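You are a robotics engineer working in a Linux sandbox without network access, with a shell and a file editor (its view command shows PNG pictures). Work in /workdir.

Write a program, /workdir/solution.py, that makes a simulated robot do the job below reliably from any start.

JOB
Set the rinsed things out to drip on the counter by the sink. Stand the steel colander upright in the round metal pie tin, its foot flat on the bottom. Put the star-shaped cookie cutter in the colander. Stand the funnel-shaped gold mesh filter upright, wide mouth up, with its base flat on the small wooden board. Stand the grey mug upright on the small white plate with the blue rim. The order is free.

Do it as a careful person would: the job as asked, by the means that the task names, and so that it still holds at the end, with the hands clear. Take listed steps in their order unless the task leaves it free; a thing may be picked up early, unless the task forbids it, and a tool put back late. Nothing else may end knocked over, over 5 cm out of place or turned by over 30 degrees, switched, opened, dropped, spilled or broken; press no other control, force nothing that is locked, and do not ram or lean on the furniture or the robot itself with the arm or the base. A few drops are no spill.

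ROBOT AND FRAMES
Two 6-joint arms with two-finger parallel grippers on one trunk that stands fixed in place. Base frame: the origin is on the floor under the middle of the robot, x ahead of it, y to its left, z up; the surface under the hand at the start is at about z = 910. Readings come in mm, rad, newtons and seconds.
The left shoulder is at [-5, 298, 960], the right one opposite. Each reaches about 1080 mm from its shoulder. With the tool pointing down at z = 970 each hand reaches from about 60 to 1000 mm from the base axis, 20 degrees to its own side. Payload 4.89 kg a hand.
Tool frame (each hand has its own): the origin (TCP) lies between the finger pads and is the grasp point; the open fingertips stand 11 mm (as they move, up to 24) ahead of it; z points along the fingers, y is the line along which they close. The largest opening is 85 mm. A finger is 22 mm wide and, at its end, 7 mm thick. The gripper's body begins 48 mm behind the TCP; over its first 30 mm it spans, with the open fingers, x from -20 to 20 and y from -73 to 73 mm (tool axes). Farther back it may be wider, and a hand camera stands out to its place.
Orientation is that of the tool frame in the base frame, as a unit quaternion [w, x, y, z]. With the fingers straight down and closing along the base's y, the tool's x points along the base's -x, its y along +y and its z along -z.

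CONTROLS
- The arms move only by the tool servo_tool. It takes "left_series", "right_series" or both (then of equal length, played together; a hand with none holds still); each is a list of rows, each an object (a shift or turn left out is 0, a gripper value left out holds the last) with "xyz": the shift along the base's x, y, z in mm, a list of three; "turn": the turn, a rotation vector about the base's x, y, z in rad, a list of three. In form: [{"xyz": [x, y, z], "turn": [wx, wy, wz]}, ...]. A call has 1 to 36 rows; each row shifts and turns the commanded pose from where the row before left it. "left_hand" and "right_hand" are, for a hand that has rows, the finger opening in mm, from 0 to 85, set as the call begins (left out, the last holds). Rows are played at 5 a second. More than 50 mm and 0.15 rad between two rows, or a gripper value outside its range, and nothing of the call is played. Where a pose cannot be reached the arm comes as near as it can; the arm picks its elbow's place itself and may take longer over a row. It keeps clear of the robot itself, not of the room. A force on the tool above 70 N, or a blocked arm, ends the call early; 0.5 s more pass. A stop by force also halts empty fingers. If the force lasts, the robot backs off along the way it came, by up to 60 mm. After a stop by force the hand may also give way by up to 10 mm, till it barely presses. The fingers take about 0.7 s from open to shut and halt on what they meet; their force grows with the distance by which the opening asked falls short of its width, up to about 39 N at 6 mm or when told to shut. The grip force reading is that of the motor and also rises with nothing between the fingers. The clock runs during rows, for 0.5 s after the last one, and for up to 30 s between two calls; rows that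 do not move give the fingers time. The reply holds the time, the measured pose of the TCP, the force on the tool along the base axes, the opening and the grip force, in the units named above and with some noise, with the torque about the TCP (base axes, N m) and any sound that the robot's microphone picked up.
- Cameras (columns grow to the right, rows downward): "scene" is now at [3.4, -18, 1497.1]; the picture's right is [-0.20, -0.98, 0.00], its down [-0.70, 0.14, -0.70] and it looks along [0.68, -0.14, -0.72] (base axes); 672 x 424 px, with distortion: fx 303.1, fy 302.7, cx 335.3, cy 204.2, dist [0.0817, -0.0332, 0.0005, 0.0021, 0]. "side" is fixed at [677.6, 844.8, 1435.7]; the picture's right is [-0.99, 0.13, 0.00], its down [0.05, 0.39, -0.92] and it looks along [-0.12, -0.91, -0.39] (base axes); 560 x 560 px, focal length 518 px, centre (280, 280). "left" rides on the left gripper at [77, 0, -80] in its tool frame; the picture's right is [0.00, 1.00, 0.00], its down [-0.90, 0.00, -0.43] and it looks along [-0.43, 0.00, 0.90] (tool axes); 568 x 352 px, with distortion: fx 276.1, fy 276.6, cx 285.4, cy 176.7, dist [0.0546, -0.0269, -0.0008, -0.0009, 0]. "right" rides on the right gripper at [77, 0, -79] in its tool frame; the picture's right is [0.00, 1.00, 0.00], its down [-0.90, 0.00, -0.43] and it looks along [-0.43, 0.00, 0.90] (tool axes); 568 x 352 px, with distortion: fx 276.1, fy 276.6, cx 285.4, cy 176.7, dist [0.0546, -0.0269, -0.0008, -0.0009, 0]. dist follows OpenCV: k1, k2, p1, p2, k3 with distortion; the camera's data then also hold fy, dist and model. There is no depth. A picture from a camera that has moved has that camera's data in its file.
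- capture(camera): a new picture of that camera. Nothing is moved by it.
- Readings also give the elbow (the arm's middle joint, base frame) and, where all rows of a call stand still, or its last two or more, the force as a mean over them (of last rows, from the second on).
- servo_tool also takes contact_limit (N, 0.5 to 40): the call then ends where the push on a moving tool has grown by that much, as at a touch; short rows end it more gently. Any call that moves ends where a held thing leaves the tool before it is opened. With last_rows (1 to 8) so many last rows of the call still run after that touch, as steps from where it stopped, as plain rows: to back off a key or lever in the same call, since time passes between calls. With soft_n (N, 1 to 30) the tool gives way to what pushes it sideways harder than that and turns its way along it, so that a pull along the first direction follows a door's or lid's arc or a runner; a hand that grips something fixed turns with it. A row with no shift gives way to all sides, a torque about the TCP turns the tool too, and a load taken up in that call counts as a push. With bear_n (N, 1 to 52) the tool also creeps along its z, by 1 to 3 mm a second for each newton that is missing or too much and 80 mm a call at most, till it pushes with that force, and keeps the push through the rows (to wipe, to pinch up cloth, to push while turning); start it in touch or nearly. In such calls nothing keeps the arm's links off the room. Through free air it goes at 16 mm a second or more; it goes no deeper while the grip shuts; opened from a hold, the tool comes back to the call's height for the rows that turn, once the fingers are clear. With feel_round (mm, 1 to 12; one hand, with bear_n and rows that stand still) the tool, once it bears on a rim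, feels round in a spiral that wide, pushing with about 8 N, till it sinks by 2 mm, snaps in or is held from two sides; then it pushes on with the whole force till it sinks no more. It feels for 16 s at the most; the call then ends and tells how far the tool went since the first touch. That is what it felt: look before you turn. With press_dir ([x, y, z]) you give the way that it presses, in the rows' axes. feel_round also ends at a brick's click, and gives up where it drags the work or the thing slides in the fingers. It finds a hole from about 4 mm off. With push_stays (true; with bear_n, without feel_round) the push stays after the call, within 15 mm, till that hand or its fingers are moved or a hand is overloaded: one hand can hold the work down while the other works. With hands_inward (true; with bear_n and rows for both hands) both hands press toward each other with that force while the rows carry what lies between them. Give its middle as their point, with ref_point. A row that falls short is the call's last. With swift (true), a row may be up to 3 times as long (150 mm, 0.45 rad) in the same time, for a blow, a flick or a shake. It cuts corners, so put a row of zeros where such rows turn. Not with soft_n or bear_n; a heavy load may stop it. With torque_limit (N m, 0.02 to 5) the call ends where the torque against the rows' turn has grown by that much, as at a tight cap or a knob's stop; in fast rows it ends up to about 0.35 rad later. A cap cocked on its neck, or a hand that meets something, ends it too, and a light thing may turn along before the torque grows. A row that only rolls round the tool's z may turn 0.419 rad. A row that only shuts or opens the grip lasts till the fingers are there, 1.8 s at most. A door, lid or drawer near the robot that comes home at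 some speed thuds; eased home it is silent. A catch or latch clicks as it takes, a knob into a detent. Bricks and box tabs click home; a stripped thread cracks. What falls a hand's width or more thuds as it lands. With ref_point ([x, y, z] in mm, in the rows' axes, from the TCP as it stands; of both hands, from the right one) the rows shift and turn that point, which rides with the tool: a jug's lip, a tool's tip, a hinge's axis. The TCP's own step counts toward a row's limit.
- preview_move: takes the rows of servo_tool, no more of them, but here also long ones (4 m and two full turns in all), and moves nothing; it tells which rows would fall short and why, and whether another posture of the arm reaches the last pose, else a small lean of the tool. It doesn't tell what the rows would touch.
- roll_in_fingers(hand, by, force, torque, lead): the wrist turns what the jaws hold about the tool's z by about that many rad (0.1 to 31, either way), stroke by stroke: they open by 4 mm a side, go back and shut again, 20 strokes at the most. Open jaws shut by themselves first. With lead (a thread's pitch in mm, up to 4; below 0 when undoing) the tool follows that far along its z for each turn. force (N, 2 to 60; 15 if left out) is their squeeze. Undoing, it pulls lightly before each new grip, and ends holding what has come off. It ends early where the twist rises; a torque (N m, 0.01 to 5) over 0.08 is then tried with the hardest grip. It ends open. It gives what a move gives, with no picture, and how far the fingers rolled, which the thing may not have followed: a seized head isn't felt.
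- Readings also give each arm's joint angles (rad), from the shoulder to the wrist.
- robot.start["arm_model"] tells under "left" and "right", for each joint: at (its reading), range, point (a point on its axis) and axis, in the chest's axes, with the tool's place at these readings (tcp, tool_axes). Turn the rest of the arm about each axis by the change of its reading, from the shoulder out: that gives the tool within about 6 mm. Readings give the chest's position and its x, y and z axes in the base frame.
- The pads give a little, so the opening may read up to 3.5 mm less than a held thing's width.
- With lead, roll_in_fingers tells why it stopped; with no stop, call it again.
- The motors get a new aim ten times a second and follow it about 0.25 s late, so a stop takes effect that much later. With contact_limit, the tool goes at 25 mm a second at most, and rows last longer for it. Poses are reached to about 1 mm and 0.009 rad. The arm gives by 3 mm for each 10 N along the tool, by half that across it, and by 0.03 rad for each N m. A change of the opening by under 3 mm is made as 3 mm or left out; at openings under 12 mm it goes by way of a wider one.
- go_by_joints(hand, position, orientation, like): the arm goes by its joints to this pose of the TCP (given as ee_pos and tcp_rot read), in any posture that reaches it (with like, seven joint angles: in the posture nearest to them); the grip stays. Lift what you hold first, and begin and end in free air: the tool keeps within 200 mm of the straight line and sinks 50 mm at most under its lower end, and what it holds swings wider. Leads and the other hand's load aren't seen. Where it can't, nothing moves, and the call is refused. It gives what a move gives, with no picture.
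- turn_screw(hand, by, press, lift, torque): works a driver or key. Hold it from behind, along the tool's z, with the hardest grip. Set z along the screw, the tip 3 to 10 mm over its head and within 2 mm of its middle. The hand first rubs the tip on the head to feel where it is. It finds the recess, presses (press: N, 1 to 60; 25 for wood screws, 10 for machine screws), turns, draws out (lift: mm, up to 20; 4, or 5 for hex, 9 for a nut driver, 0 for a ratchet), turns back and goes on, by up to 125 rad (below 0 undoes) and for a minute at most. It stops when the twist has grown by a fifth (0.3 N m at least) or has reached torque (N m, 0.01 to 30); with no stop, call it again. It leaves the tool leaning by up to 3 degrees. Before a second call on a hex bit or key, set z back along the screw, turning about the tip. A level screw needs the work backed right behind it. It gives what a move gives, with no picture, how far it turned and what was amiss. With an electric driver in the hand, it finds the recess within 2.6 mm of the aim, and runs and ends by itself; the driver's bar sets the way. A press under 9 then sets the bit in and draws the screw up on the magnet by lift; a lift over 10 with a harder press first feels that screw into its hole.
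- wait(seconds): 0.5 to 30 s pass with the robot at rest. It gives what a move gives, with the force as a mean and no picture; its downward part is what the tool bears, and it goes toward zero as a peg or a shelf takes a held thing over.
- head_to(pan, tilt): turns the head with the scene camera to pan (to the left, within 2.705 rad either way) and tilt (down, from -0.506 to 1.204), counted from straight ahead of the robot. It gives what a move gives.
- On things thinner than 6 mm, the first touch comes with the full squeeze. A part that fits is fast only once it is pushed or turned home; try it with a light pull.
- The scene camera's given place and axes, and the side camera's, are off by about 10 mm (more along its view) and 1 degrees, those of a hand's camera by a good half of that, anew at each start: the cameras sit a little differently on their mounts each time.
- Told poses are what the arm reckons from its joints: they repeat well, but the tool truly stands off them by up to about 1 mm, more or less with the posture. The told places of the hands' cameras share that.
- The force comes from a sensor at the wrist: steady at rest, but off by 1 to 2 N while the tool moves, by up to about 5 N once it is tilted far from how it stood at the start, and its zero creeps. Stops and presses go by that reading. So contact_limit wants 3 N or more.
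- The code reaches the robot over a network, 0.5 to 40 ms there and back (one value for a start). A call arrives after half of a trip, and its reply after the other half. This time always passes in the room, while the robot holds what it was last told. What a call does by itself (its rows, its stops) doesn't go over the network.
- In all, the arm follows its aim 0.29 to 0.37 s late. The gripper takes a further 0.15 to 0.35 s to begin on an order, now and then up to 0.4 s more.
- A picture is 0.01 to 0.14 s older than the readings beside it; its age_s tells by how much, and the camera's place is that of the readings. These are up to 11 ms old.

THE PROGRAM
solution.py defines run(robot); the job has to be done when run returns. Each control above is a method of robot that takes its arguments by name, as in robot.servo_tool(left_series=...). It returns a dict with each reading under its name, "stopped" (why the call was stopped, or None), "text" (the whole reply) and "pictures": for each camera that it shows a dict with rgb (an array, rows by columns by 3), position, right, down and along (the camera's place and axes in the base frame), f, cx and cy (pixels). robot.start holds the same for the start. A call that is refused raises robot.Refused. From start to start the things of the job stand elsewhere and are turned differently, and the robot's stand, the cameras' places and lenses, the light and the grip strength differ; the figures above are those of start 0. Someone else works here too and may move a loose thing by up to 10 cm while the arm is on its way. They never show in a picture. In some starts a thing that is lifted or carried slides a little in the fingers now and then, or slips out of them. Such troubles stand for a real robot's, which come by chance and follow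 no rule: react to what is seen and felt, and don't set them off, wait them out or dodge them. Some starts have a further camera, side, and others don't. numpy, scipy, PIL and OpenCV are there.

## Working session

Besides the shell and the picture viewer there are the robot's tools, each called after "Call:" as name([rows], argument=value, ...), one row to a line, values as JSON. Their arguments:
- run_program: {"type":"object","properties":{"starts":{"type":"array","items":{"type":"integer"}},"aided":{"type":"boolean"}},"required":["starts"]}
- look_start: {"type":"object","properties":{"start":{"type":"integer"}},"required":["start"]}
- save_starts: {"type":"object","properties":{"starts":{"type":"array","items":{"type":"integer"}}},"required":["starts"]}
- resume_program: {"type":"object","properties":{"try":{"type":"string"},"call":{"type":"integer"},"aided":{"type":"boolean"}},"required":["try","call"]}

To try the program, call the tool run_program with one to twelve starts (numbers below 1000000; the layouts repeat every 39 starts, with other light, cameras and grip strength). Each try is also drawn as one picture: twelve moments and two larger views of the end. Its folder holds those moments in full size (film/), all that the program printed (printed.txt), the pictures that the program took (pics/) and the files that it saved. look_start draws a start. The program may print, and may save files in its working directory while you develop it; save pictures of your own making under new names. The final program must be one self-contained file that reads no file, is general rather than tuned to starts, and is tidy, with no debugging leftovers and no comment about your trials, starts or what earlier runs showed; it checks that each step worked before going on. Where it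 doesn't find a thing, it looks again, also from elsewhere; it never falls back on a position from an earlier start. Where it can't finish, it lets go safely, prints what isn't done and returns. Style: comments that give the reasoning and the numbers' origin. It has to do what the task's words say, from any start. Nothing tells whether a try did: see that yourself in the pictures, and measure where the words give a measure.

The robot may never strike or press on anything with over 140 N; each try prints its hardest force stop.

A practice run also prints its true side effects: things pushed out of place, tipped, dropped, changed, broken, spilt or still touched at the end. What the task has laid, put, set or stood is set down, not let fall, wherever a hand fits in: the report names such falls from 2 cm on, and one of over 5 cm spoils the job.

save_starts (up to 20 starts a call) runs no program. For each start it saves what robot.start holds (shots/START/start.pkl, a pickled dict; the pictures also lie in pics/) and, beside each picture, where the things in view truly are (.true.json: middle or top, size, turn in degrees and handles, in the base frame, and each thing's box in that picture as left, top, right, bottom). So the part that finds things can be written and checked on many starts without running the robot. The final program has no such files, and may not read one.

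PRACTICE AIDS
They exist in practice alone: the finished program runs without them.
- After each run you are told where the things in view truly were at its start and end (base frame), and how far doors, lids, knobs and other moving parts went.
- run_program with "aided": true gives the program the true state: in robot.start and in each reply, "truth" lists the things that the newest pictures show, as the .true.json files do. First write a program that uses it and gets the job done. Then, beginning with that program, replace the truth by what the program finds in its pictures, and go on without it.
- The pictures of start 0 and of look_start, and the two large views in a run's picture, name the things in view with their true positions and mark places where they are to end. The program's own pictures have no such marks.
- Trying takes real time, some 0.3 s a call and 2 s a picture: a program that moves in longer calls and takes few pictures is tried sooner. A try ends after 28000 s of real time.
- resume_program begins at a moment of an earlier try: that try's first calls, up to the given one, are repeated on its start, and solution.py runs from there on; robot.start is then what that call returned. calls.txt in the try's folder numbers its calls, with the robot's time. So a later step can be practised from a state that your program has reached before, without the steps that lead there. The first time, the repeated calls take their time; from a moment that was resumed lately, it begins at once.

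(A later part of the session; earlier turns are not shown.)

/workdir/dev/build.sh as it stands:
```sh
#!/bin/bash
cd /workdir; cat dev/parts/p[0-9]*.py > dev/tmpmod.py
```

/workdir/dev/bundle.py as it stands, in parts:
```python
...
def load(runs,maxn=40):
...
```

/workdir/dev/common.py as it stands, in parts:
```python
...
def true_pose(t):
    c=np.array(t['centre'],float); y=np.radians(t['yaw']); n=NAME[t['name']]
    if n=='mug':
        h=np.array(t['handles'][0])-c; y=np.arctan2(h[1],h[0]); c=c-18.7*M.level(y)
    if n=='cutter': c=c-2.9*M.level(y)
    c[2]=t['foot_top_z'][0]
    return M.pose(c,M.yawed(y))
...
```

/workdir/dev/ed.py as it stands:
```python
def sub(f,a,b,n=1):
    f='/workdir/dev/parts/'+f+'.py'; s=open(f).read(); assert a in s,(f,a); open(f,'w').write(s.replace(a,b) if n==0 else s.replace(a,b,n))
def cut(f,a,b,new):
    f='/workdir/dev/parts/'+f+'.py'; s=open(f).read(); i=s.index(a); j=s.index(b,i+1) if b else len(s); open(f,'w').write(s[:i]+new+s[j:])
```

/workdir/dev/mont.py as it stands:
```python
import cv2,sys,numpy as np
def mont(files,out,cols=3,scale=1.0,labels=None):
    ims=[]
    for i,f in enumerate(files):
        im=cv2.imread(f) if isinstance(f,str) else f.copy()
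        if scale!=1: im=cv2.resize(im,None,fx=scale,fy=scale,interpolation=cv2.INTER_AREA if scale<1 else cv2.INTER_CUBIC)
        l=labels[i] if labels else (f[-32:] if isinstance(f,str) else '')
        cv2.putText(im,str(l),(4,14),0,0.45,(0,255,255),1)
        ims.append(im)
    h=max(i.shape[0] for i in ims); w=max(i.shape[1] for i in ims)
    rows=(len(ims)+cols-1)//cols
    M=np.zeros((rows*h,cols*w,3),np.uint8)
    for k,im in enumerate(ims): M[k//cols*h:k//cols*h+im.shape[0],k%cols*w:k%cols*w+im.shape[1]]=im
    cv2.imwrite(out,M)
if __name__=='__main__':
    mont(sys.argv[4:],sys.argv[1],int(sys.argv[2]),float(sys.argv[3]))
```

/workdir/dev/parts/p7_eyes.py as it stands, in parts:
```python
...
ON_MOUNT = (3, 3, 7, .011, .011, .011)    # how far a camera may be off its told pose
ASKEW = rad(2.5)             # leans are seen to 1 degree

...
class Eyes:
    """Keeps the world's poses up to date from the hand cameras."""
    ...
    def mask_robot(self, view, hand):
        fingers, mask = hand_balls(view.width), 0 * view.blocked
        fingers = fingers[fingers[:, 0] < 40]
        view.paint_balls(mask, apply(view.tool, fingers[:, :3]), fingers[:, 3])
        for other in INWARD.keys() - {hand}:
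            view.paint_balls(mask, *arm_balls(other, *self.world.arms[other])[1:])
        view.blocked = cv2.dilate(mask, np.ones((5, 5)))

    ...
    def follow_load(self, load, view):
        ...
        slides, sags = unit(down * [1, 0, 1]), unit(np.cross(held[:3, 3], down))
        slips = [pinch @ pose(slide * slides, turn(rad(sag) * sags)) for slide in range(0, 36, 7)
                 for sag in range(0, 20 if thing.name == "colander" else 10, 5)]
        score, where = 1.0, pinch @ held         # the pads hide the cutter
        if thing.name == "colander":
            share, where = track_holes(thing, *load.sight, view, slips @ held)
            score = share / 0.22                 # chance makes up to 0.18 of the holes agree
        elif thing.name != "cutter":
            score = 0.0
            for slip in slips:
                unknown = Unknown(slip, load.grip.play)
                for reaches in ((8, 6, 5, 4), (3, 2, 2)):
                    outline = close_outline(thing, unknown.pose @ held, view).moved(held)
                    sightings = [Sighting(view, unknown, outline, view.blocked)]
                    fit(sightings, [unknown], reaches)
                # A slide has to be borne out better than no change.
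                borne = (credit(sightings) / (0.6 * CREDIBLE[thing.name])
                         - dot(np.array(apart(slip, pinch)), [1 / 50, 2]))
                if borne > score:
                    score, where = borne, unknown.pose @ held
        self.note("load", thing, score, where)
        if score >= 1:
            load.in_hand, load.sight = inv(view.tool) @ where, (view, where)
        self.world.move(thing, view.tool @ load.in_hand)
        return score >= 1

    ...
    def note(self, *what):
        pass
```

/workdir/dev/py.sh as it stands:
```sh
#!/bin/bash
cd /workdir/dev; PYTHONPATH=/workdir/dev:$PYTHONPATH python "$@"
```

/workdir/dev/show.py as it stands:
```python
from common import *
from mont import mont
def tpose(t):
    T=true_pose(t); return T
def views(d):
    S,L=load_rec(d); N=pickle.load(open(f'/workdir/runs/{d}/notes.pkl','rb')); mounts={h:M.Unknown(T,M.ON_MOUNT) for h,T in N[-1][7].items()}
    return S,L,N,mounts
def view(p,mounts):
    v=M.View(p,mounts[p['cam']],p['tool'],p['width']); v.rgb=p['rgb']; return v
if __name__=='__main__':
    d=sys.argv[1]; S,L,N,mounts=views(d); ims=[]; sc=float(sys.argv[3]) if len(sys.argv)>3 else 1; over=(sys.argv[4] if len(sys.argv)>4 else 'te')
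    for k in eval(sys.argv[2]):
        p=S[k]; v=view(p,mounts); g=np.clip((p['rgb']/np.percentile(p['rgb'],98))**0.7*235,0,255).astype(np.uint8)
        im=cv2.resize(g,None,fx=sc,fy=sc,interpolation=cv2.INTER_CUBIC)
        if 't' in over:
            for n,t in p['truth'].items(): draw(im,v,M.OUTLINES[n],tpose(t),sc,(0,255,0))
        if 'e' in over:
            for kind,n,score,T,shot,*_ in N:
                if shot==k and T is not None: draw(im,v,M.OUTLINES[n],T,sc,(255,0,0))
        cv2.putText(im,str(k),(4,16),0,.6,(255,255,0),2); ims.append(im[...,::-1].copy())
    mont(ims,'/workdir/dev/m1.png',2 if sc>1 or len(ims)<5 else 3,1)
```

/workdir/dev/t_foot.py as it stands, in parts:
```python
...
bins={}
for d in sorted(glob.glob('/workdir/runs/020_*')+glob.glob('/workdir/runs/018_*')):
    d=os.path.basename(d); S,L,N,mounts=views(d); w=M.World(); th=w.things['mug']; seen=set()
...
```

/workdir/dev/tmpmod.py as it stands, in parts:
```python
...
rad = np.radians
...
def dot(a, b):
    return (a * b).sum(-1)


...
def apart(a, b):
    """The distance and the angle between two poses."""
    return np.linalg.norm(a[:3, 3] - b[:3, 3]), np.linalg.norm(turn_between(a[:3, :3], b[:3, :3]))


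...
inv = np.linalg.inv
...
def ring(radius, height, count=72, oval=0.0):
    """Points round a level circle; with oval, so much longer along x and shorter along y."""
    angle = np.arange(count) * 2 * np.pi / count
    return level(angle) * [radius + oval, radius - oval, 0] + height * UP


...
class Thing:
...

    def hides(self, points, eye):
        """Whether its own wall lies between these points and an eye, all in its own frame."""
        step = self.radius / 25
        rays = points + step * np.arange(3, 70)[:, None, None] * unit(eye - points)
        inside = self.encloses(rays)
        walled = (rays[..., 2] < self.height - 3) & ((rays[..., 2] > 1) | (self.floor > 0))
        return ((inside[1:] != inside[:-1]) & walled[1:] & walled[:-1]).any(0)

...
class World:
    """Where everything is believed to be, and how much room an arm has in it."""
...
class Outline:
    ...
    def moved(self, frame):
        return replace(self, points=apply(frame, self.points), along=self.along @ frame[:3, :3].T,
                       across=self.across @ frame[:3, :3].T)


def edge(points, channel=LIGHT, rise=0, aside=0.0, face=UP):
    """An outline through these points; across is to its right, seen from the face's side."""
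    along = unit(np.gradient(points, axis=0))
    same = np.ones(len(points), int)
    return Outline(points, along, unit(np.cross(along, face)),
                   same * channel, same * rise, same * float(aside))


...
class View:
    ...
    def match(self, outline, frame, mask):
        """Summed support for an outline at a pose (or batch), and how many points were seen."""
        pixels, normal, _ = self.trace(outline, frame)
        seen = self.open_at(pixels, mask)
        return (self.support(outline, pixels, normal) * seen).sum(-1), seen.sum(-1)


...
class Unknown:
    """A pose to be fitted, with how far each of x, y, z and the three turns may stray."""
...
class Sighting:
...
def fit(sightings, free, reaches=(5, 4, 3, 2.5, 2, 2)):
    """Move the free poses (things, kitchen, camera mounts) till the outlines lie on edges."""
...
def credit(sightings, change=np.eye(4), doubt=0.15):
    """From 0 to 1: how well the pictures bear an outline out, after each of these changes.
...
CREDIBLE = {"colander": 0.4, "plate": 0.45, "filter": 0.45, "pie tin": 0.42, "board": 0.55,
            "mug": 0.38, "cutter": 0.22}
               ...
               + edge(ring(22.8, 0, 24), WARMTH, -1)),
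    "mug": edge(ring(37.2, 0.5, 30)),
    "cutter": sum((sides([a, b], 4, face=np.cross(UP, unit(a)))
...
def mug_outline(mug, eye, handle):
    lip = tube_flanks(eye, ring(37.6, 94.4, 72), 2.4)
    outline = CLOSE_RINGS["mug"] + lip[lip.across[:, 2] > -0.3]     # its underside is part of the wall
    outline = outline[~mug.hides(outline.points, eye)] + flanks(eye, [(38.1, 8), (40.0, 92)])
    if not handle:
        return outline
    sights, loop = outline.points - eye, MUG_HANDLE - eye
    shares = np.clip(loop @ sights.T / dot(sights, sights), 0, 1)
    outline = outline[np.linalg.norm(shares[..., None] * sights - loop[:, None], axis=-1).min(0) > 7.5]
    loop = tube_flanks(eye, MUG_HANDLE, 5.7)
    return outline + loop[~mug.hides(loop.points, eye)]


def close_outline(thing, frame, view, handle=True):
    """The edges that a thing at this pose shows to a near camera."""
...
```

View /workdir/dev/m1.png

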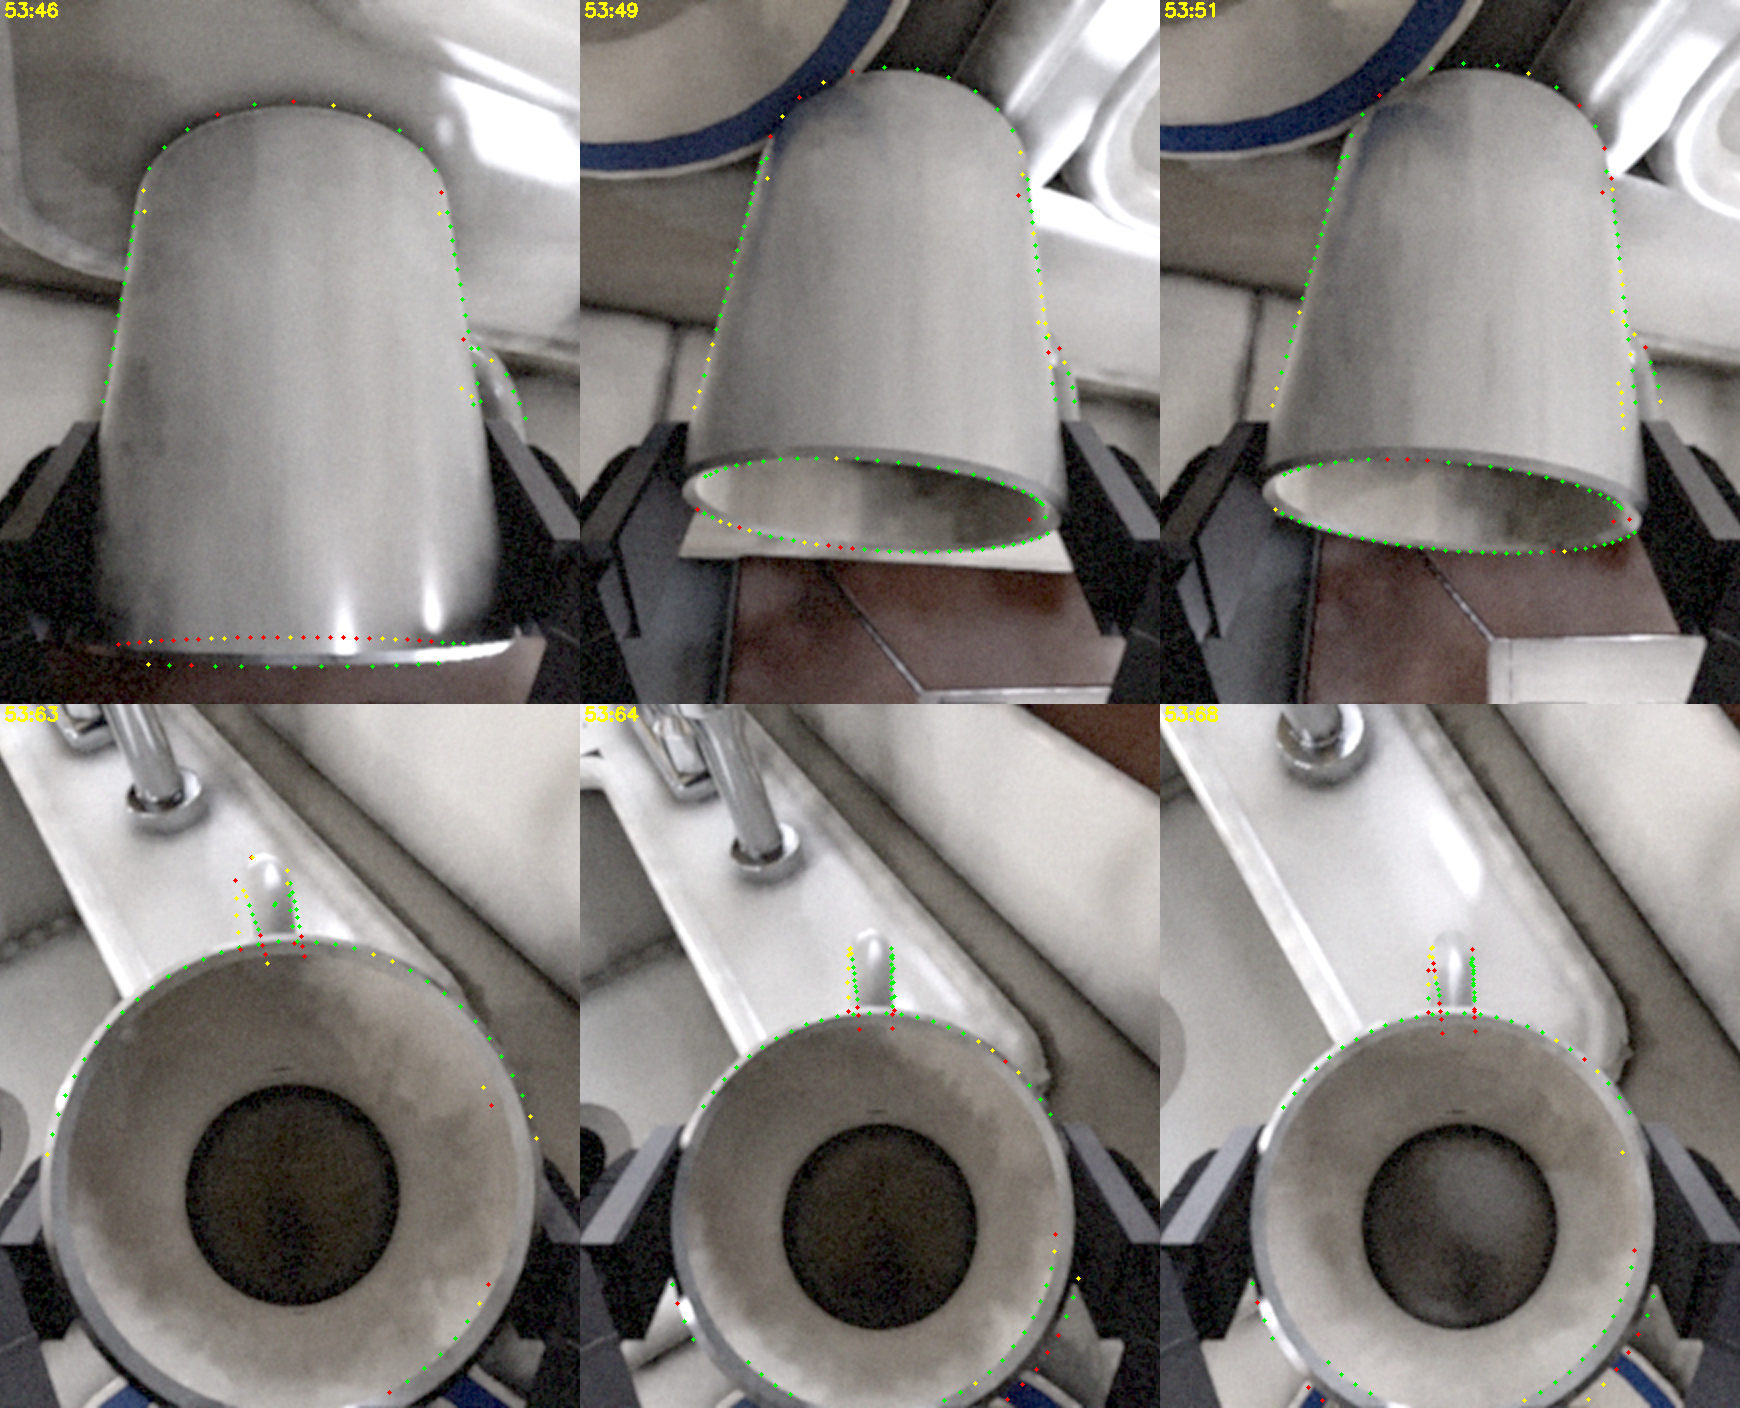

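```bash
cd /workdir/dev; cat > t_foot2.py <<'EOF'
from show import *
rs=np.arange(27,36.1,.5); zs=np.arange(2,14.1,1)
A={0:0,1:0}; C=0; nv=0
for d in sorted(glob.glob('/workdir/runs/020_*')+glob.glob('/workdir/runs/017_*')):
    d=os.path.basename(d); S,L,N,mounts=views(d); w=M.World(); th=w.things['mug']; seen=set()
    class FR: pass
    w.arms={h:(M.PARKED,85.) for h in M.INWARD}; E=M.Eyes(FR(),w)
    for kind,n,score,T,shot,*_ in N:
        if n!='mug' or kind not in('confirm','find') or shot in seen: continue
        seen.add(shot); p=S[shot]; t=p['truth'].get('mug')
        if not t or t['tilt']>0.6: continue
        v=view(p,mounts); E.mask_robot(v,p['cam']); T=true_pose(t); eye=(M.inv(T)@v.pose)[:3,3]
        if np.linalg.norm(eye)>330: continue
        vis=~th.hides(M.ring(31,8,60),eye)
        if vis.sum()<10: continue
        a=np.zeros((2,len(zs),len(rs)))
        for i,z in enumerate(zs):
            for j,r in enumerate(rs):
                for k in (0,1):
                    a[k,i,j],c=v.match(M.edge(M.ring(r,z,60),rise=k)[vis],T,v.blocked)
        if c>5:
            i,j=np.unravel_index(a[1].argmax(),a[1].shape); print(d,shot,'eye',eye,'n',c,'best r',rs[j],'z',zs[i],round(a[1].max()/c,2))
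            for k in (0,1): A[k]=A[k]+a[k]
            C+=c
np.set_printoptions(precision=2)
for k in (0,1):
    print('rise',k); print(rs); print(np.c_[zs,A[k]/C])
EOF
./py.sh t_foot2.py
```

```text
017_start38 70 eye [ 59.5 -83.4 236.4] n 24 best r 31.5 z 14.0 0.53
017_start39 52 eye [ 56.4 -79.2 240.1] n 27 best r 32.5 z 14.0 0.67
017_start40 62 eye [-12.2 101.8 240.6] n 25 best r 31.5 z 14.0 0.64
017_start41 54 eye [-15.5 102.  239.3] n 24 best r 31.0 z 14.0 0.63
017_start43 49 eye [-38.1  81.4 237.1] n 28 best r 32.5 z 14.0 0.62
017_start44 56 eye [ 19.2 100.5 229.5] n 23 best r 31.5 z 14.0 0.59
017_start45 52 eye [ 99.3   1.5 229.8] n 24 best r 30.5 z 14.0 0.84
017_start46 62 eye [ 39.8  81.9 232.8] n 28 best r 31.5 z 14.0 0.69
017_start46 67 eye [ 38.6  82.9 233.9] n 27 best r 32.0 z 14.0 0.66
017_start47 49 eye [ 83.  -42.  231.3] n 26 best r 32.0 z 12.0 0.65
017_start48 51 eye [ 62.1  70.8 255.2] n 29 best r 32.0 z 14.0 0.85
017_start50 55 eye [ 52.5  70.1 235. ] n 29 best r 32.0 z 14.0 0.82
020_start53 111 eye [-100.1   14.9  244.2] n 26 best r 33.0 z 14.0 0.49
020_start54 49 eye [-45.6  89.2 233.4] n 24 best r 35.0 z 14.0 0.71
020_start56 49 eye [ 12.3  96.6 229.3] n 25 best r 35.0 z 6.0 0.56
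020_start57 55 eye [-112.7   -3.9  234.6] n 20 best r 31.0 z 14.0 0.7
020_start57 60 eye [-104.2  -30.8  239.2] n 22 best r 29.5 z 14.0 0.74
020_start59 13 eye [-56.7 112.2 297.1] n 24 best r 33.0 z 14.0 0.73
020_start59 58 eye [ -8.6  96.4 253.6] n 28 best r 32.0 z 12.0 0.87
020_start59 63 eye [-10.4  97.4 252.9] n 27 best r 31.5 z 14.0 0.81
020_start60 50 eye [ 14.6 101.5 234.7] n 24 best r 32.5 z 14.0 0.73
020_start61 57 eye [-14.9 102.6 239.8] n 24 best r 32.0 z 14.0 0.67
020_start62 50 eye [ 40.8  98.8 242.6] n 24 best r 30.0 z 11.0 0.77
020_start62 55 eye [ 40.5 102.3 242.3] n 23 best r 29.0 z 14.0 0.69
020_start65 54 eye [ 52.3 -77.3 236.5] n 27 best r 32.5 z 14.0 0.71
020_start66 56 eye [ 20.  100.8 240.3] n 25 best r 32.5 z 14.0 0.75
020_start67 48 eye [ -1.7  86.1 245.3] n 31 best r 32.0 z 14.0 0.73
020_start68 50 eye [ 18.3  92.3 237.8] n 27 best r 31.0 z 14.0 0.75
rise 0
[27.  27.5 28.  28.5 29.  29.5 30.  30.5 31.  31.5 32.  32.5 33.  33.5 34.  34.5 35.  35.5 36. ]
[[ 2.    0.06  0.06  0.07  0.07  0.07  0.08  0.08  0.08  0.09  0.08  0.07  0.05  0.05  0.06  0.09  0.14  0.22  0.29  0.35]
 [ 3.    0.07  0.07  0.08  0.08  0.08  0.08  0.09  0.09  0.08  0.07  0.06  0.05  0.05  0.08  0.14  0.22  0.3   0.36  0.39]
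 [ 4.    0.08  0.09  0.09  0.09  0.09  0.09  0.09  0.08  0.07  0.06  0.05  0.05  0.08  0.14  0.22  0.3   0.37  0.41  0.42]
 [ 5.    0.1   0.1   0.1   0.1   0.09  0.09  0.09  0.08  0.05  0.05  0.05  0.07  0.13  0.22  0.31  0.38  0.42  0.44  0.43]
 [ 6.    0.11  0.11  0.11  0.1   0.1   0.1   0.08  0.06  0.05  0.05  0.07  0.13  0.22  0.32  0.39  0.44  0.46  0.45  0.43]
 [ 7.    0.12  0.12  0.12  0.12  0.11  0.09  0.06  0.05  0.05  0.07  0.13  0.22  0.32  0.41  0.46  0.47  0.47  0.45  0.42]
 [ 8.    0.13  0.13  0.13  0.12  0.11  0.08  0.06  0.06  0.08  0.13  0.22  0.32  0.41  0.46  0.48  0.49  0.47  0.45  0.41]
 [ 9.    0.14  0.14  0.13  0.12  0.1   0.07  0.07  0.08  0.14  0.22  0.33  0.42  0.48  0.5   0.5   0.48  0.46  0.43  0.41]
 [10.    0.15  0.15  0.14  0.11  0.08  0.08  0.09  0.14  0.23  0.33  0.42  0.48  0.51  0.51  0.5   0.48  0.45  0.42  0.39]
 [11.    0.16  0.15  0.13  0.1   0.09  0.1   0.14  0.23  0.33  0.42  0.49  0.52  0.53  0.52  0.5   0.47  0.44  0.41  0.38]
 [12.    0.16  0.14  0.11  0.09  0.11  0.15  0.23  0.33  0.42  0.49  0.53  0.54  0.53  0.51  0.49  0.46  0.43  0.39  0.36]
 [13.    0.16  0.13  0.11  0.11  0.15  0.22  0.33  0.42  0.49  0.54  0.55  0.55  0.53  0.51  0.48  0.45  0.41  0.38  0.33]
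 [14.    0.14  0.12  0.12  0.15  0.22  0.33  0.42  0.5   0.55  0.57  0.56  0.55  0.53  0.5   0.47  0.43  0.4   0.35  0.3 ]]
rise 1
[27.  27.5 28.  28.5 29.  29.5 30.  30.5 31.  31.5 32.  32.5 33.  33.5 34.  34.5 35.  35.5 36. ]
[[ 2.   -0.28 -0.28 -0.28 -0.29 -0.29 -0.29 -0.29 -0.29 -0.28 -0.26 -0.22 -0.15 -0.06  0.05  0.15  0.26  0.37  0.45  0.51]
 [ 3.   -0.29 -0.29 -0.29 -0.29 -0.29 -0.29 -0.29 -0.29 -0.27 -0.22 -0.16 -0.07  0.04  0.15  0.26  0.36  0.45  0.51  0.55]
 [ 4.   -0.29 -0.29 -0.29 -0.3  -0.3  -0.3  -0.29 -0.27 -0.23 -0.16 -0.08  0.03  0.14  0.25  0.36  0.45  0.52  0.56  0.58]
 [ 5.   -0.3  -0.3  -0.3  -0.3  -0.3  -0.3  -0.28 -0.24 -0.17 -0.09  0.02  0.13  0.25  0.36  0.46  0.53  0.57  0.59  0.59]
 [ 6.   -0.3  -0.3  -0.31 -0.31 -0.3  -0.28 -0.24 -0.18 -0.1   0.01  0.12  0.24  0.36  0.46  0.53  0.58  0.6   0.61  0.59]
 [ 7.   -0.31 -0.31 -0.31 -0.31 -0.29 -0.25 -0.19 -0.11 -0.    0.11  0.23  0.35  0.46  0.54  0.59  0.61  0.62  0.61  0.59]
 [ 8.   -0.31 -0.32 -0.31 -0.29 -0.26 -0.2  -0.12 -0.02  0.1   0.22  0.35  0.46  0.54  0.6   0.62  0.63  0.62  0.6   0.58]
 [ 9.   -0.32 -0.32 -0.3  -0.26 -0.21 -0.13 -0.03  0.09  0.21  0.34  0.46  0.55  0.61  0.63  0.64  0.63  0.61  0.59  0.57]
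 [10.   -0.32 -0.3  -0.27 -0.21 -0.14 -0.04  0.08  0.2   0.33  0.45  0.55  0.61  0.64  0.65  0.64  0.62  0.6   0.58  0.56]
 [11.   -0.31 -0.27 -0.22 -0.15 -0.05  0.06  0.19  0.32  0.44  0.54  0.61  0.64  0.65  0.65  0.63  0.61  0.59  0.57  0.54]
 [12.   -0.28 -0.23 -0.15 -0.06  0.05  0.18  0.3   0.43  0.54  0.61  0.65  0.66  0.66  0.64  0.62  0.6   0.58  0.55  0.53]
 [13.   -0.23 -0.16 -0.07  0.04  0.16  0.29  0.42  0.53  0.6   0.65  0.67  0.67  0.65  0.63  0.61  0.59  0.56  0.54  0.5 ]
 [14.   -0.17 -0.08  0.03  0.15  0.28  0.41  0.52  0.6   0.65  0.67  0.67  0.66  0.64  0.62  0.6   0.57  0.55  0.51  0.47]]
```

```bash
cd /workdir/dev; sed -i 's/rs=np.arange(27,36.1,.5); zs=np.arange(2,14.1,1)/rs=np.arange(27,36.1,1); zs=np.arange(8,30.1,2)/; s/in(.confirm.,.find.)/in("confirm","find","load")/' t_foot2.py; ./py.sh t_foot2.py | tail -75 | awk 'NR%2==0 || NR>45' | cut -c1-130
```

```text
017_start39 52 eye [ 56.4 -79.2 240.1] n 27 best r 28.0 z 26.0 0.72
017_start41 54 eye [-15.5 102.  239.3] n 24 best r 28.0 z 20.0 0.66
017_start44 56 eye [ 19.2 100.5 229.5] n 23 best r 30.0 z 16.0 0.6
017_start46 62 eye [ 39.8  81.9 232.8] n 28 best r 31.0 z 14.0 0.68
017_start47 49 eye [ 83.  -42.  231.3] n 26 best r 32.0 z 12.0 0.65
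017_start50 55 eye [ 52.5  70.1 235. ] n 29 best r 31.0 z 18.0 0.84
020_start54 49 eye [-45.6  89.2 233.4] n 24 best r 29.0 z 26.0 0.82
020_start57 55 eye [-112.7   -3.9  234.6] n 20 best r 29.0 z 18.0 0.73
020_start59 13 eye [-56.7 112.2 297.1] n 24 best r 29.0 z 24.0 0.78
020_start59 63 eye [-10.4  97.4 252.9] n 27 best r 30.0 z 18.0 0.84
020_start61 57 eye [-14.9 102.6 239.8] n 24 best r 29.0 z 22.0 0.74
020_start62 55 eye [ 40.5 102.3 242.3] n 23 best r 29.0 z 14.0 0.69
020_start66 56 eye [ 20.  100.8 240.3] n 25 best r 28.0 z 24.0 0.84
020_start68 50 eye [ 18.3  92.3 237.8] n 27 best r 28.0 z 22.0 0.77
[27. 28. 29. 30. 31. 32. 33. 34. 35. 36.]
 [10.    0.15  0.14  0.08  0.09  0.23  0.42  0.51  0.5   0.45  0.39]
 [14.    0.14  0.12  0.22  0.42  0.55  0.56  0.53  0.47  0.4   0.3 ]
 [18.    0.25  0.42  0.56  0.61  0.59  0.54  0.47  0.36  0.24  0.14]
 [22.    0.52  0.6   0.61  0.59  0.52  0.42  0.31  0.2   0.12  0.05]
 [26.    0.59  0.59  0.54  0.46  0.35  0.24  0.15  0.1   0.07  0.05]
 [30.    0.51  0.44  0.36  0.27  0.19  0.14  0.1   0.08  0.08  0.08]]
[27. 28. 29. 30. 31. 32. 33. 34. 35. 36.]
 [10.   -0.32 -0.27 -0.14  0.08  0.33  0.55  0.64  0.64  0.6   0.56]
 [12.   -0.28 -0.15  0.05  0.3   0.54  0.65  0.66  0.62  0.58  0.53]
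 [14.   -0.17  0.03  0.28  0.52  0.65  0.67  0.64  0.6   0.55  0.47]
 [16.    0.01  0.25  0.49  0.64  0.68  0.66  0.62  0.56  0.49  0.4 ]
 [18.    0.22  0.46  0.63  0.68  0.67  0.64  0.58  0.5   0.41  0.33]
 [20.    0.43  0.6   0.67  0.68  0.65  0.6   0.52  0.43  0.34  0.27]
 [22.    0.56  0.65  0.67  0.66  0.61  0.53  0.44  0.35  0.28  0.24]
 [24.    0.62  0.66  0.65  0.61  0.54  0.44  0.36  0.29  0.25  0.23]
 [26.    0.64  0.64  0.61  0.54  0.45  0.36  0.3   0.26  0.24  0.24]
 [28.    0.63  0.59  0.53  0.45  0.37  0.31  0.27  0.25  0.24  0.25]
 [30.    0.58  0.52  0.44  0.37  0.32  0.28  0.26  0.25  0.25  0.26]]
```

```bash
cd /workdir/dev; cat > /tmp/e.py <<'EOF'
from ed import *
sub('p4_find','''    "mug": edge(ring(37.2, 0.5, 30)),''','''    "mug": edge(ring(37.6, 1, 30)) + edge(ring(30, 19, 40), rise=1),     # its inner bottom is dark''')
sub('p2_world','''    def hides(self, points, eye):
        """Whether its own wall lies between these points and an eye, all in its own frame."""''','''    def hides(self, points, eye, brim=3):
        """Whether its own wall, up to a brim, lies between points and an eye, all in its own frame."""''')
sub('p2_world','self.height - 3)','self.height - brim)')
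sub('p4_find','outline[~mug.hides(outline.points, eye)]','outline[~mug.hides(outline.points, eye, -1)]')
sub('p4_find','loop[~mug.hides(loop.points, eye)]','loop[~mug.hides(loop.points, eye, -1)]')
EOF
./py.sh /tmp/e.py; bash build.sh; ./py.sh t_dbg.py 020_start53:46 020_start53:49 020_start54:49 020_start53:63 020_start53:64 020_start53:68
```

```text
020_start53:46 scores [2.2 2.2 2.2 2.2 2.2 2.2 2.2 2.2 2.2 2.2 2.2 2.2] lean 0.3967911978070646 moved 0.6780739824288715
  in tool [44.   0.  54.5] axis [-0.67, -0.0, -0.75] rim in tool [[-19.9  -0.4 -17.2]]
020_start53:49 scores [2.1 2.1 1.5 1.  1.2 1.1 1.3 1.3 1.3 1.4 1.8 2.1] lean 4.264326717726691 moved 0.6785928758064252
  in tool [47.6  5.7 80.4] axis [-0.58, -0.07, -0.81] rim in tool [[-7.7 -0.7  2.2]]
020_start54:49 scores [2.7 2.7 2.7 2.7 2.7 2.7 2.7 2.7 2.7 2.7 2.7 2.7] lean 0.5801403486550384 moved 1.2744316265027815
  in tool [-23.7  12.2 156.2] axis [0.66, -0.25, -0.71] rim in tool [[ 39.5 -11.6  87.9]]
020_start53:63 scores [1.7 0.9 0.2 0.2 0.1 0.1 0.2 0.2 0.1 0.2 0.2 1.3] lean 17.342284636201626 moved 0.8973810952562472
  in tool [-42.8  -0.2  54.3] axis [0.66, 0.0, -0.76] rim in tool [[ 20.1  -0.2 -18.2]]
020_start53:64 scores [1.6 1.  0.5 0.5 0.6 0.4 0.4 0.1 0.3 0.3 0.4 1.2] lean 14.96090279690228 moved 0.4169034532184856
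  in tool [-63.    2.   64.3] axis [0.68, -0.03, -0.73] rim in tool [[ 2.5 -1.1 -5.8]]
020_start53:68 scores [0.2 0.4 0.6 0.9 1.2 1.3 1.  1.  0.5 0.4 0.3 0.3] lean 8.038488992390354 moved 0.5861687670523688
  in tool [-63.7   3.4  62.8] axis [0.69, -0.05, -0.72] rim in tool [[ 2.7 -1.3 -6.5]]
```

View /workdir/dev/m1.png

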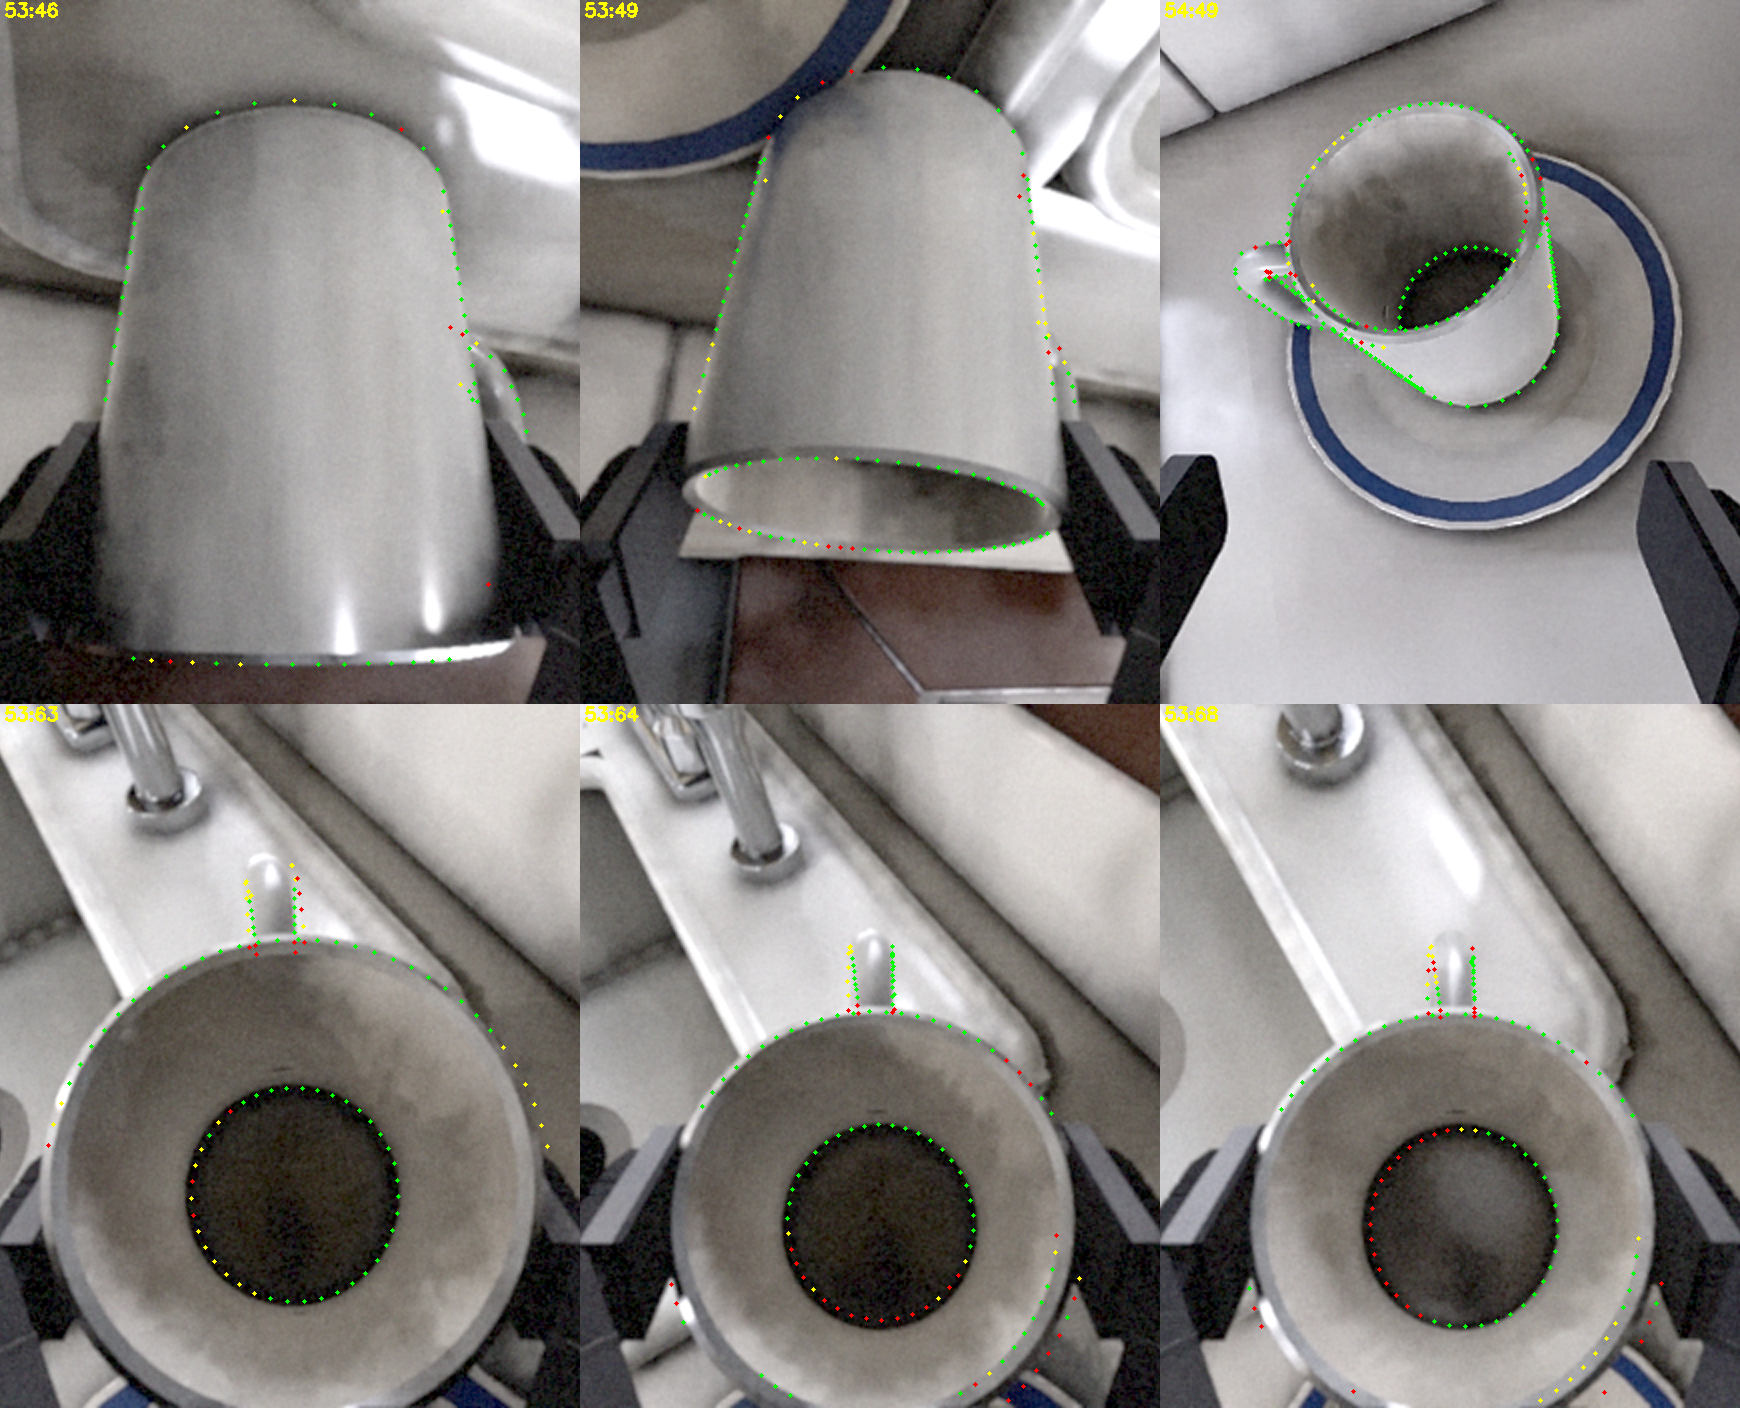

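```bash
cd /workdir/dev; cat > /tmp/e.py <<'EOF'
from ed import *
sub('p4_find','ring(30, 19, 40)','ring(32, 13.5, 40)')
cut('p7_eyes','''            score = 0.0
            for slip in slips:''','''        self.note("load"''','''            score = 0.0
            for slip, play in [(pinch, load.grip.play), *((slip, LOOSE) for slip in slips)]:
                unknown = Unknown(slip, play)
                for reaches in ((8, 6, 5, 4), (3, 2, 2)):
                    outline = close_outline(thing, unknown.pose @ held, view).moved(held)
                    sightings = [Sighting(view, unknown, outline, view.blocked)]
                    fit(sightings, [unknown], reaches)
                # A change has to be borne out better than none.
                borne = (credit(sightings) / (0.6 * CREDIBLE[thing.name])
                         - dot(np.array(apart(unknown.pose, pinch)), PEN) - PEN0 * (play != load.grip.play))
                if borne > score:
                    score, where = borne, unknown.pose @ held
''')
sub('p7_eyes','ASKEW = rad(2.5)','import os\nLOOSE = eval(os.environ.get("LOOSE", "(2, 1, 3, .1, .1, .02)")); PEN = eval(os.environ.get("PEN", "[1/50, 2]")); PEN0 = eval(os.environ.get("PEN0", "0"))\nASKEW = rad(2.5)')
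EOF
./py.sh /tmp/e.py; bash build.sh; 
sed -i "s/^    d=os.path.basename(d); S,L,N/    if d.endswith(('018_start55','018_start64','018_start58')): continue\n&/" t_rep2.py
(V=1 ./py.sh t_rep2.py '020_*,019_*,018_*' mug "(.5,.5,.5,.003,.01,.003)" | cut -c1-200) > /tmp/o1 & (V=1 LOOSE="(2,1,3,.06,.06,.06)" PEN0=0.1 ./py.sh t_rep2.py '020_*,019_*,018_*' mug "(.5,.5,.5,.003,.01,.003)" | cut -c1-200) > /tmp/o2; wait; cat /tmp/o1 /tmp/o2
```

```text
start4 
   B |1.5 1 1/0 |1.6 1 1/0 |1.8 4 2/1 |1.5 4 1/1 |1.8 3 1/1 |1.7 3 6/6 |1.7 3 6/6 |1.7 2 8/6
start23 
   B |2.0 2 1/0 |1.7 3 1/0 |1.2 3 4/1 |1.5 5 2/5 |1.1 3 3/5 |1.4 2 5/5
start49 
   B |1.9 1 0/0 |1.8 2 1/0 |1.6 1 2/1 |1.5 1 1/0 |1.7 2 1/0 |1.7 2 4/5 |1.7 2 5/5 |1.8 1 4/5
start51 
   B |1.4 2 1/0 |1.4 2 2/0 |1.2 2 2/2 |1.4 2 2/2 |1.8 2 0/0
start52 
   B |1.6 1 2/0 |1.8 1 2/1 |1.5 1 2/2 |1.9 2 1/1 |1.7 2 1/1 |1.7 2 0/0
start53 
   B |2.0 1 0/0 |1.6 1 1/1 |1.9 1 4/5 |1.9 7 7/4 |2.3 7 7/4 |1.1 4 4/8 |1.6 1 9/9 
   B |2.3 3 17/16 |1.7 2 14/14 |2.3 1 5/6 |2.3 3 5/6 |2.3 2 8/9 |2.3 1 8/9 |2.2 3 8/9 
   B |2.7 2 16/16 |2.7 1 17/16 |2.4 2 2/2 |2.4 2 0/2 |2.3 4 2/1 |2.3 2 3/4 |2.5 2 3/4 |2.5 2 3/4 |2.4 3 1/1 |2.4 3 0/1 |2.5 2 0/1 |2.4 2 0/1 |2.5 2 1/2 
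   B |1.4 3 16/16 |1.8 4 14/13 |2.1 5 3/3 |2.2 4 2/2 |2.1 5 2/3
start54 
   B |1.9 4 0/0 |1.5 4 1/1 |1.6 2 2/1 |1.4 2 0/0 |1.4 4 2/1 |1.4 3 2/1
start56 
   B |1.9 3 0/0 |1.6 4 1/1 |1.4 4 1/1 |1.4 4 2/1 |1.7 3 2/0
start57 
   B |2.2 3 1/0 |2.2 4 1/2 |2.3 4 1/2 |2.2 3 1/2 |2.4 4 2/3
start59 
   B |2.2 2 0/0 |1.7 3 0/1 |1.9 3 2/1 |1.9 2 2/1 |2.1 3 2/0
start60 
   B |1.7 2 1/0 |1.6 3 2/1 |1.8 3 2/0 |1.7 1 1/1 |1.4 3 1/1 |1.6 3 0/1
start61 
   B |1.4 2 1/0 |1.4 2 2/1 |1.3 2 2/1 |1.2 2 2/1 |1.6 2 2/1
start62 
   B |1.8 2 1/0 |1.6 3 1/0 |1.2 2 3/1 |1.4 1 1/1 |1.5 3 1/0
start63 
   B |2.1 2 0/0 |2.2 3 2/2 |2.3 3 2/1 |1.8 3 1/1 |1.7 2 3/3 |2.0 2 1/1
start65 
   r |2.3 1 1/0 |2.7 1 0/1 |2.0 2 0/1 |2.4 3 1/1 |2.1 2 1/2 |1.9 2 0/2 |2.2 2 0/2 |2.5 2 0/1
start66 
   B |1.5 2 1/0 |1.6 3 1/1 |1.3 2 1/1 |1.4 2 3/2 |1.6 3 1/2 |1.5 2 2/2 |1.7 1 1/1
start67 
   B |1.9 3 2/0 |1.4 3 1/0 |1.0 4 5/1 |1.3 4 4/1 |1.5 3 6/1
start68 
   B |1.8 1 0/0 |1.7 2 1/2 |1.8 3 2/2 |1.6 3 4/1 |1.7 3 3/1
rim 8 score<1: 0 score p10 1.98 err mean 1.9 p90 2.5 max 2.7 lean err mean 1.1 p90 1.6 max 1.6
body 125 score<1: 0 score p10 1.38 err mean 2.6 p90 3.8 max 7.4 lean err mean 1.0 p90 2.1 max 5.2
start4 
   B |1.5 2 1/0 |1.7 2 1/0 |1.8 3 2/1 |1.5 3 2/1 |1.6 1 2/1 |1.5 2 2/6 |1.6 3 1/6 |1.5 1 7/6
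start23 
   B |2.0 3 1/0 |1.7 3 1/0 |1.2 3 3/1 |1.3 4 3/5 |1.2 4 2/5 |1.3 2 4/5
start49 
   B |1.9 1 0/0 |1.8 1 0/0 |1.5 1 0/1 |1.5 1 1/0 |1.5 2 1/0 |1.6 2 5/5 |1.6 2 5/5 |1.6 2 5/5
start51 
   B |1.4 2 1/0 |1.6 2 1/0 |1.2 2 1/2 |1.5 3 1/2 |1.7 2 1/0
start52 
   B |1.7 2 1/0 |1.8 1 2/1 |1.6 1 3/2 |1.8 2 1/1 |1.7 2 1/1 |1.6 1 1/0
start53 
   B |1.9 1 0/0 |1.5 1 1/1 |1.9 1 5/5 |1.8 7 7/4 |2.3 7 7/4 |1.2 4 4/8 |1.5 4 5/9 
   B |2.2 3 16/16 |1.7 2 14/14 |2.2 1 5/6 |2.2 2 5/6 |2.1 2 8/9 |2.1 2 8/9 |2.0 3 8/9 
   B |2.6 2 17/16 |2.7 1 17/16 |2.4 2 1/2 |2.5 2 1/2 |2.3 3 1/1 |2.4 2 3/4 |2.4 2 3/4 |2.5 2 3/4 |2.4 2 0/1 |2.4 2 0/1 |2.5 1 0/1 |2.4 1 0/1 |2.5 2 0/2 
   B |1.3 4 16/16 |1.7 4 13/13 |2.0 5 2/3 |2.2 4 2/2 |2.3 5 3/3
start54 
   B |1.8 4 0/0 |1.5 4 1/1 |1.4 2 4/1 |1.3 2 3/0 |1.3 4 2/1 |1.1 4 3/1
start56 
   B |1.8 3 0/0 |1.7 4 1/1 |1.3 4 2/1 |1.4 3 1/1 |1.5 3 0/0
start57 
   B |2.1 3 1/0 |2.2 4 1/2 |2.3 4 1/2 |2.2 4 1/2 |2.3 4 2/3
start59 
   B |2.2 2 0/0 |1.7 3 0/1 |1.9 3 1/1 |2.0 2 0/1 |2.0 2 0/0
start60 
   B |1.6 2 1/0 |1.6 2 0/1 |1.6 4 2/0 |1.6 1 1/1 |1.4 3 1/1 |1.7 3 1/1
start61 
   B |1.3 2 1/0 |1.3 2 3/1 |1.3 2 4/1 |1.3 3 3/1 |1.7 2 3/1
start62 
   B |1.8 2 0/0 |1.5 3 1/0 |1.2 2 3/1 |1.5 2 1/1 |1.5 3 1/0
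start63 
   B |2.1 3 0/0 |2.3 3 2/2 |2.3 3 2/1 |1.7 3 2/1 |1.6 2 3/3 |2.0 2 2/1
start65 
   r |2.3 1 1/0 |2.7 1 0/1 |2.0 2 0/1 |2.4 3 1/1 |2.1 2 1/2 |1.9 2 0/2 |2.1 2 0/2 |2.4 2 0/1
start66 
   B |1.5 1 0/0 |1.5 3 0/1 |1.2 2 1/1 |1.4 2 3/2 |1.5 3 0/2 |1.5 3 1/2 |1.4 3 2/1
start67 
   B |1.9 2 0/0 |1.4 1 0/0 |1.1 2 0/1 |1.1 2 0/1 |1.2 1 2/1
start68 
   B |1.8 1 0/0 |1.6 1 1/2 |1.8 3 2/2 |1.5 3 4/1 |1.7 2 5/1
rim 8 score<1: 0 score p10 1.98 err mean 1.8 p90 2.5 max 2.7 lean err mean 1.1 p90 1.7 max 1.8
body 125 score<1: 0 score p10 1.29 err mean 2.5 p90 3.8 max 7.2 lean err mean 1.0 p90 2.3 max 4.7
```

```bash
cd /workdir/dev; cat > /tmp/e.py <<'EOF'
from ed import *
sub('p4_find','edge(ring(37.6, 1, 30))','edge(ring(*eval(__import__("os").environ.get("FOOT","37.6,1,30"))))')
EOF
./py.sh /tmp/e.py; bash build.sh; 
run(){ echo "$@"; env "$@" ./py.sh t_rep2.py '020_*,019_*,018_*' mug "(.5,.5,.5,.003,.01,.003)" | grep body; }
(run FOOT=37,2,30 PEN0=0.1; run FOOT=37,2,60 PEN0=0.1;  run FOOT=37,3.5,60 PEN0=0.1 ) > /tmp/o1 & (run FOOT=37.5,2.5,60 PEN0=0.1; run FOOT=37,2,60 PEN0=0.2; run FOOT=37,2,60 PEN0=0 ) > /tmp/o2; wait; cat /tmp/o1 /tmp/o2
```

```text
FOOT=37,2,30 PEN0=0.1
body 125 score<1: 0 score p10 1.34 err mean 1.9 p90 3.0 max 7.2 lean err mean 0.9 p90 1.6 max 5.4
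FOOT=37,2,60 PEN0=0.1
body 125 score<1: 1 score p10 1.47 err mean 1.9 p90 3.0 max 8.7 lean err mean 0.8 p90 1.6 max 3.4
FOOT=37,3.5,60 PEN0=0.1
body 125 score<1: 3 score p10 1.44 err mean 2.1 p90 2.9 max 7.7 lean err mean 1.0 p90 1.7 max 4.9
FOOT=37.5,2.5,60 PEN0=0.1
body 125 score<1: 0 score p10 1.46 err mean 2.0 p90 3.1 max 8.5 lean err mean 0.9 p90 1.7 max 3.7
FOOT=37,2,60 PEN0=0.2
body 125 score<1: 1 score p10 1.43 err mean 1.9 p90 3.0 max 9.2 lean err mean 0.7 p90 1.4 max 3.4
FOOT=37,2,60 PEN0=0
body 125 score<1: 0 score p10 1.51 err mean 1.9 p90 3.1 max 7.7 lean err mean 1.0 p90 1.8 max 4.2
```

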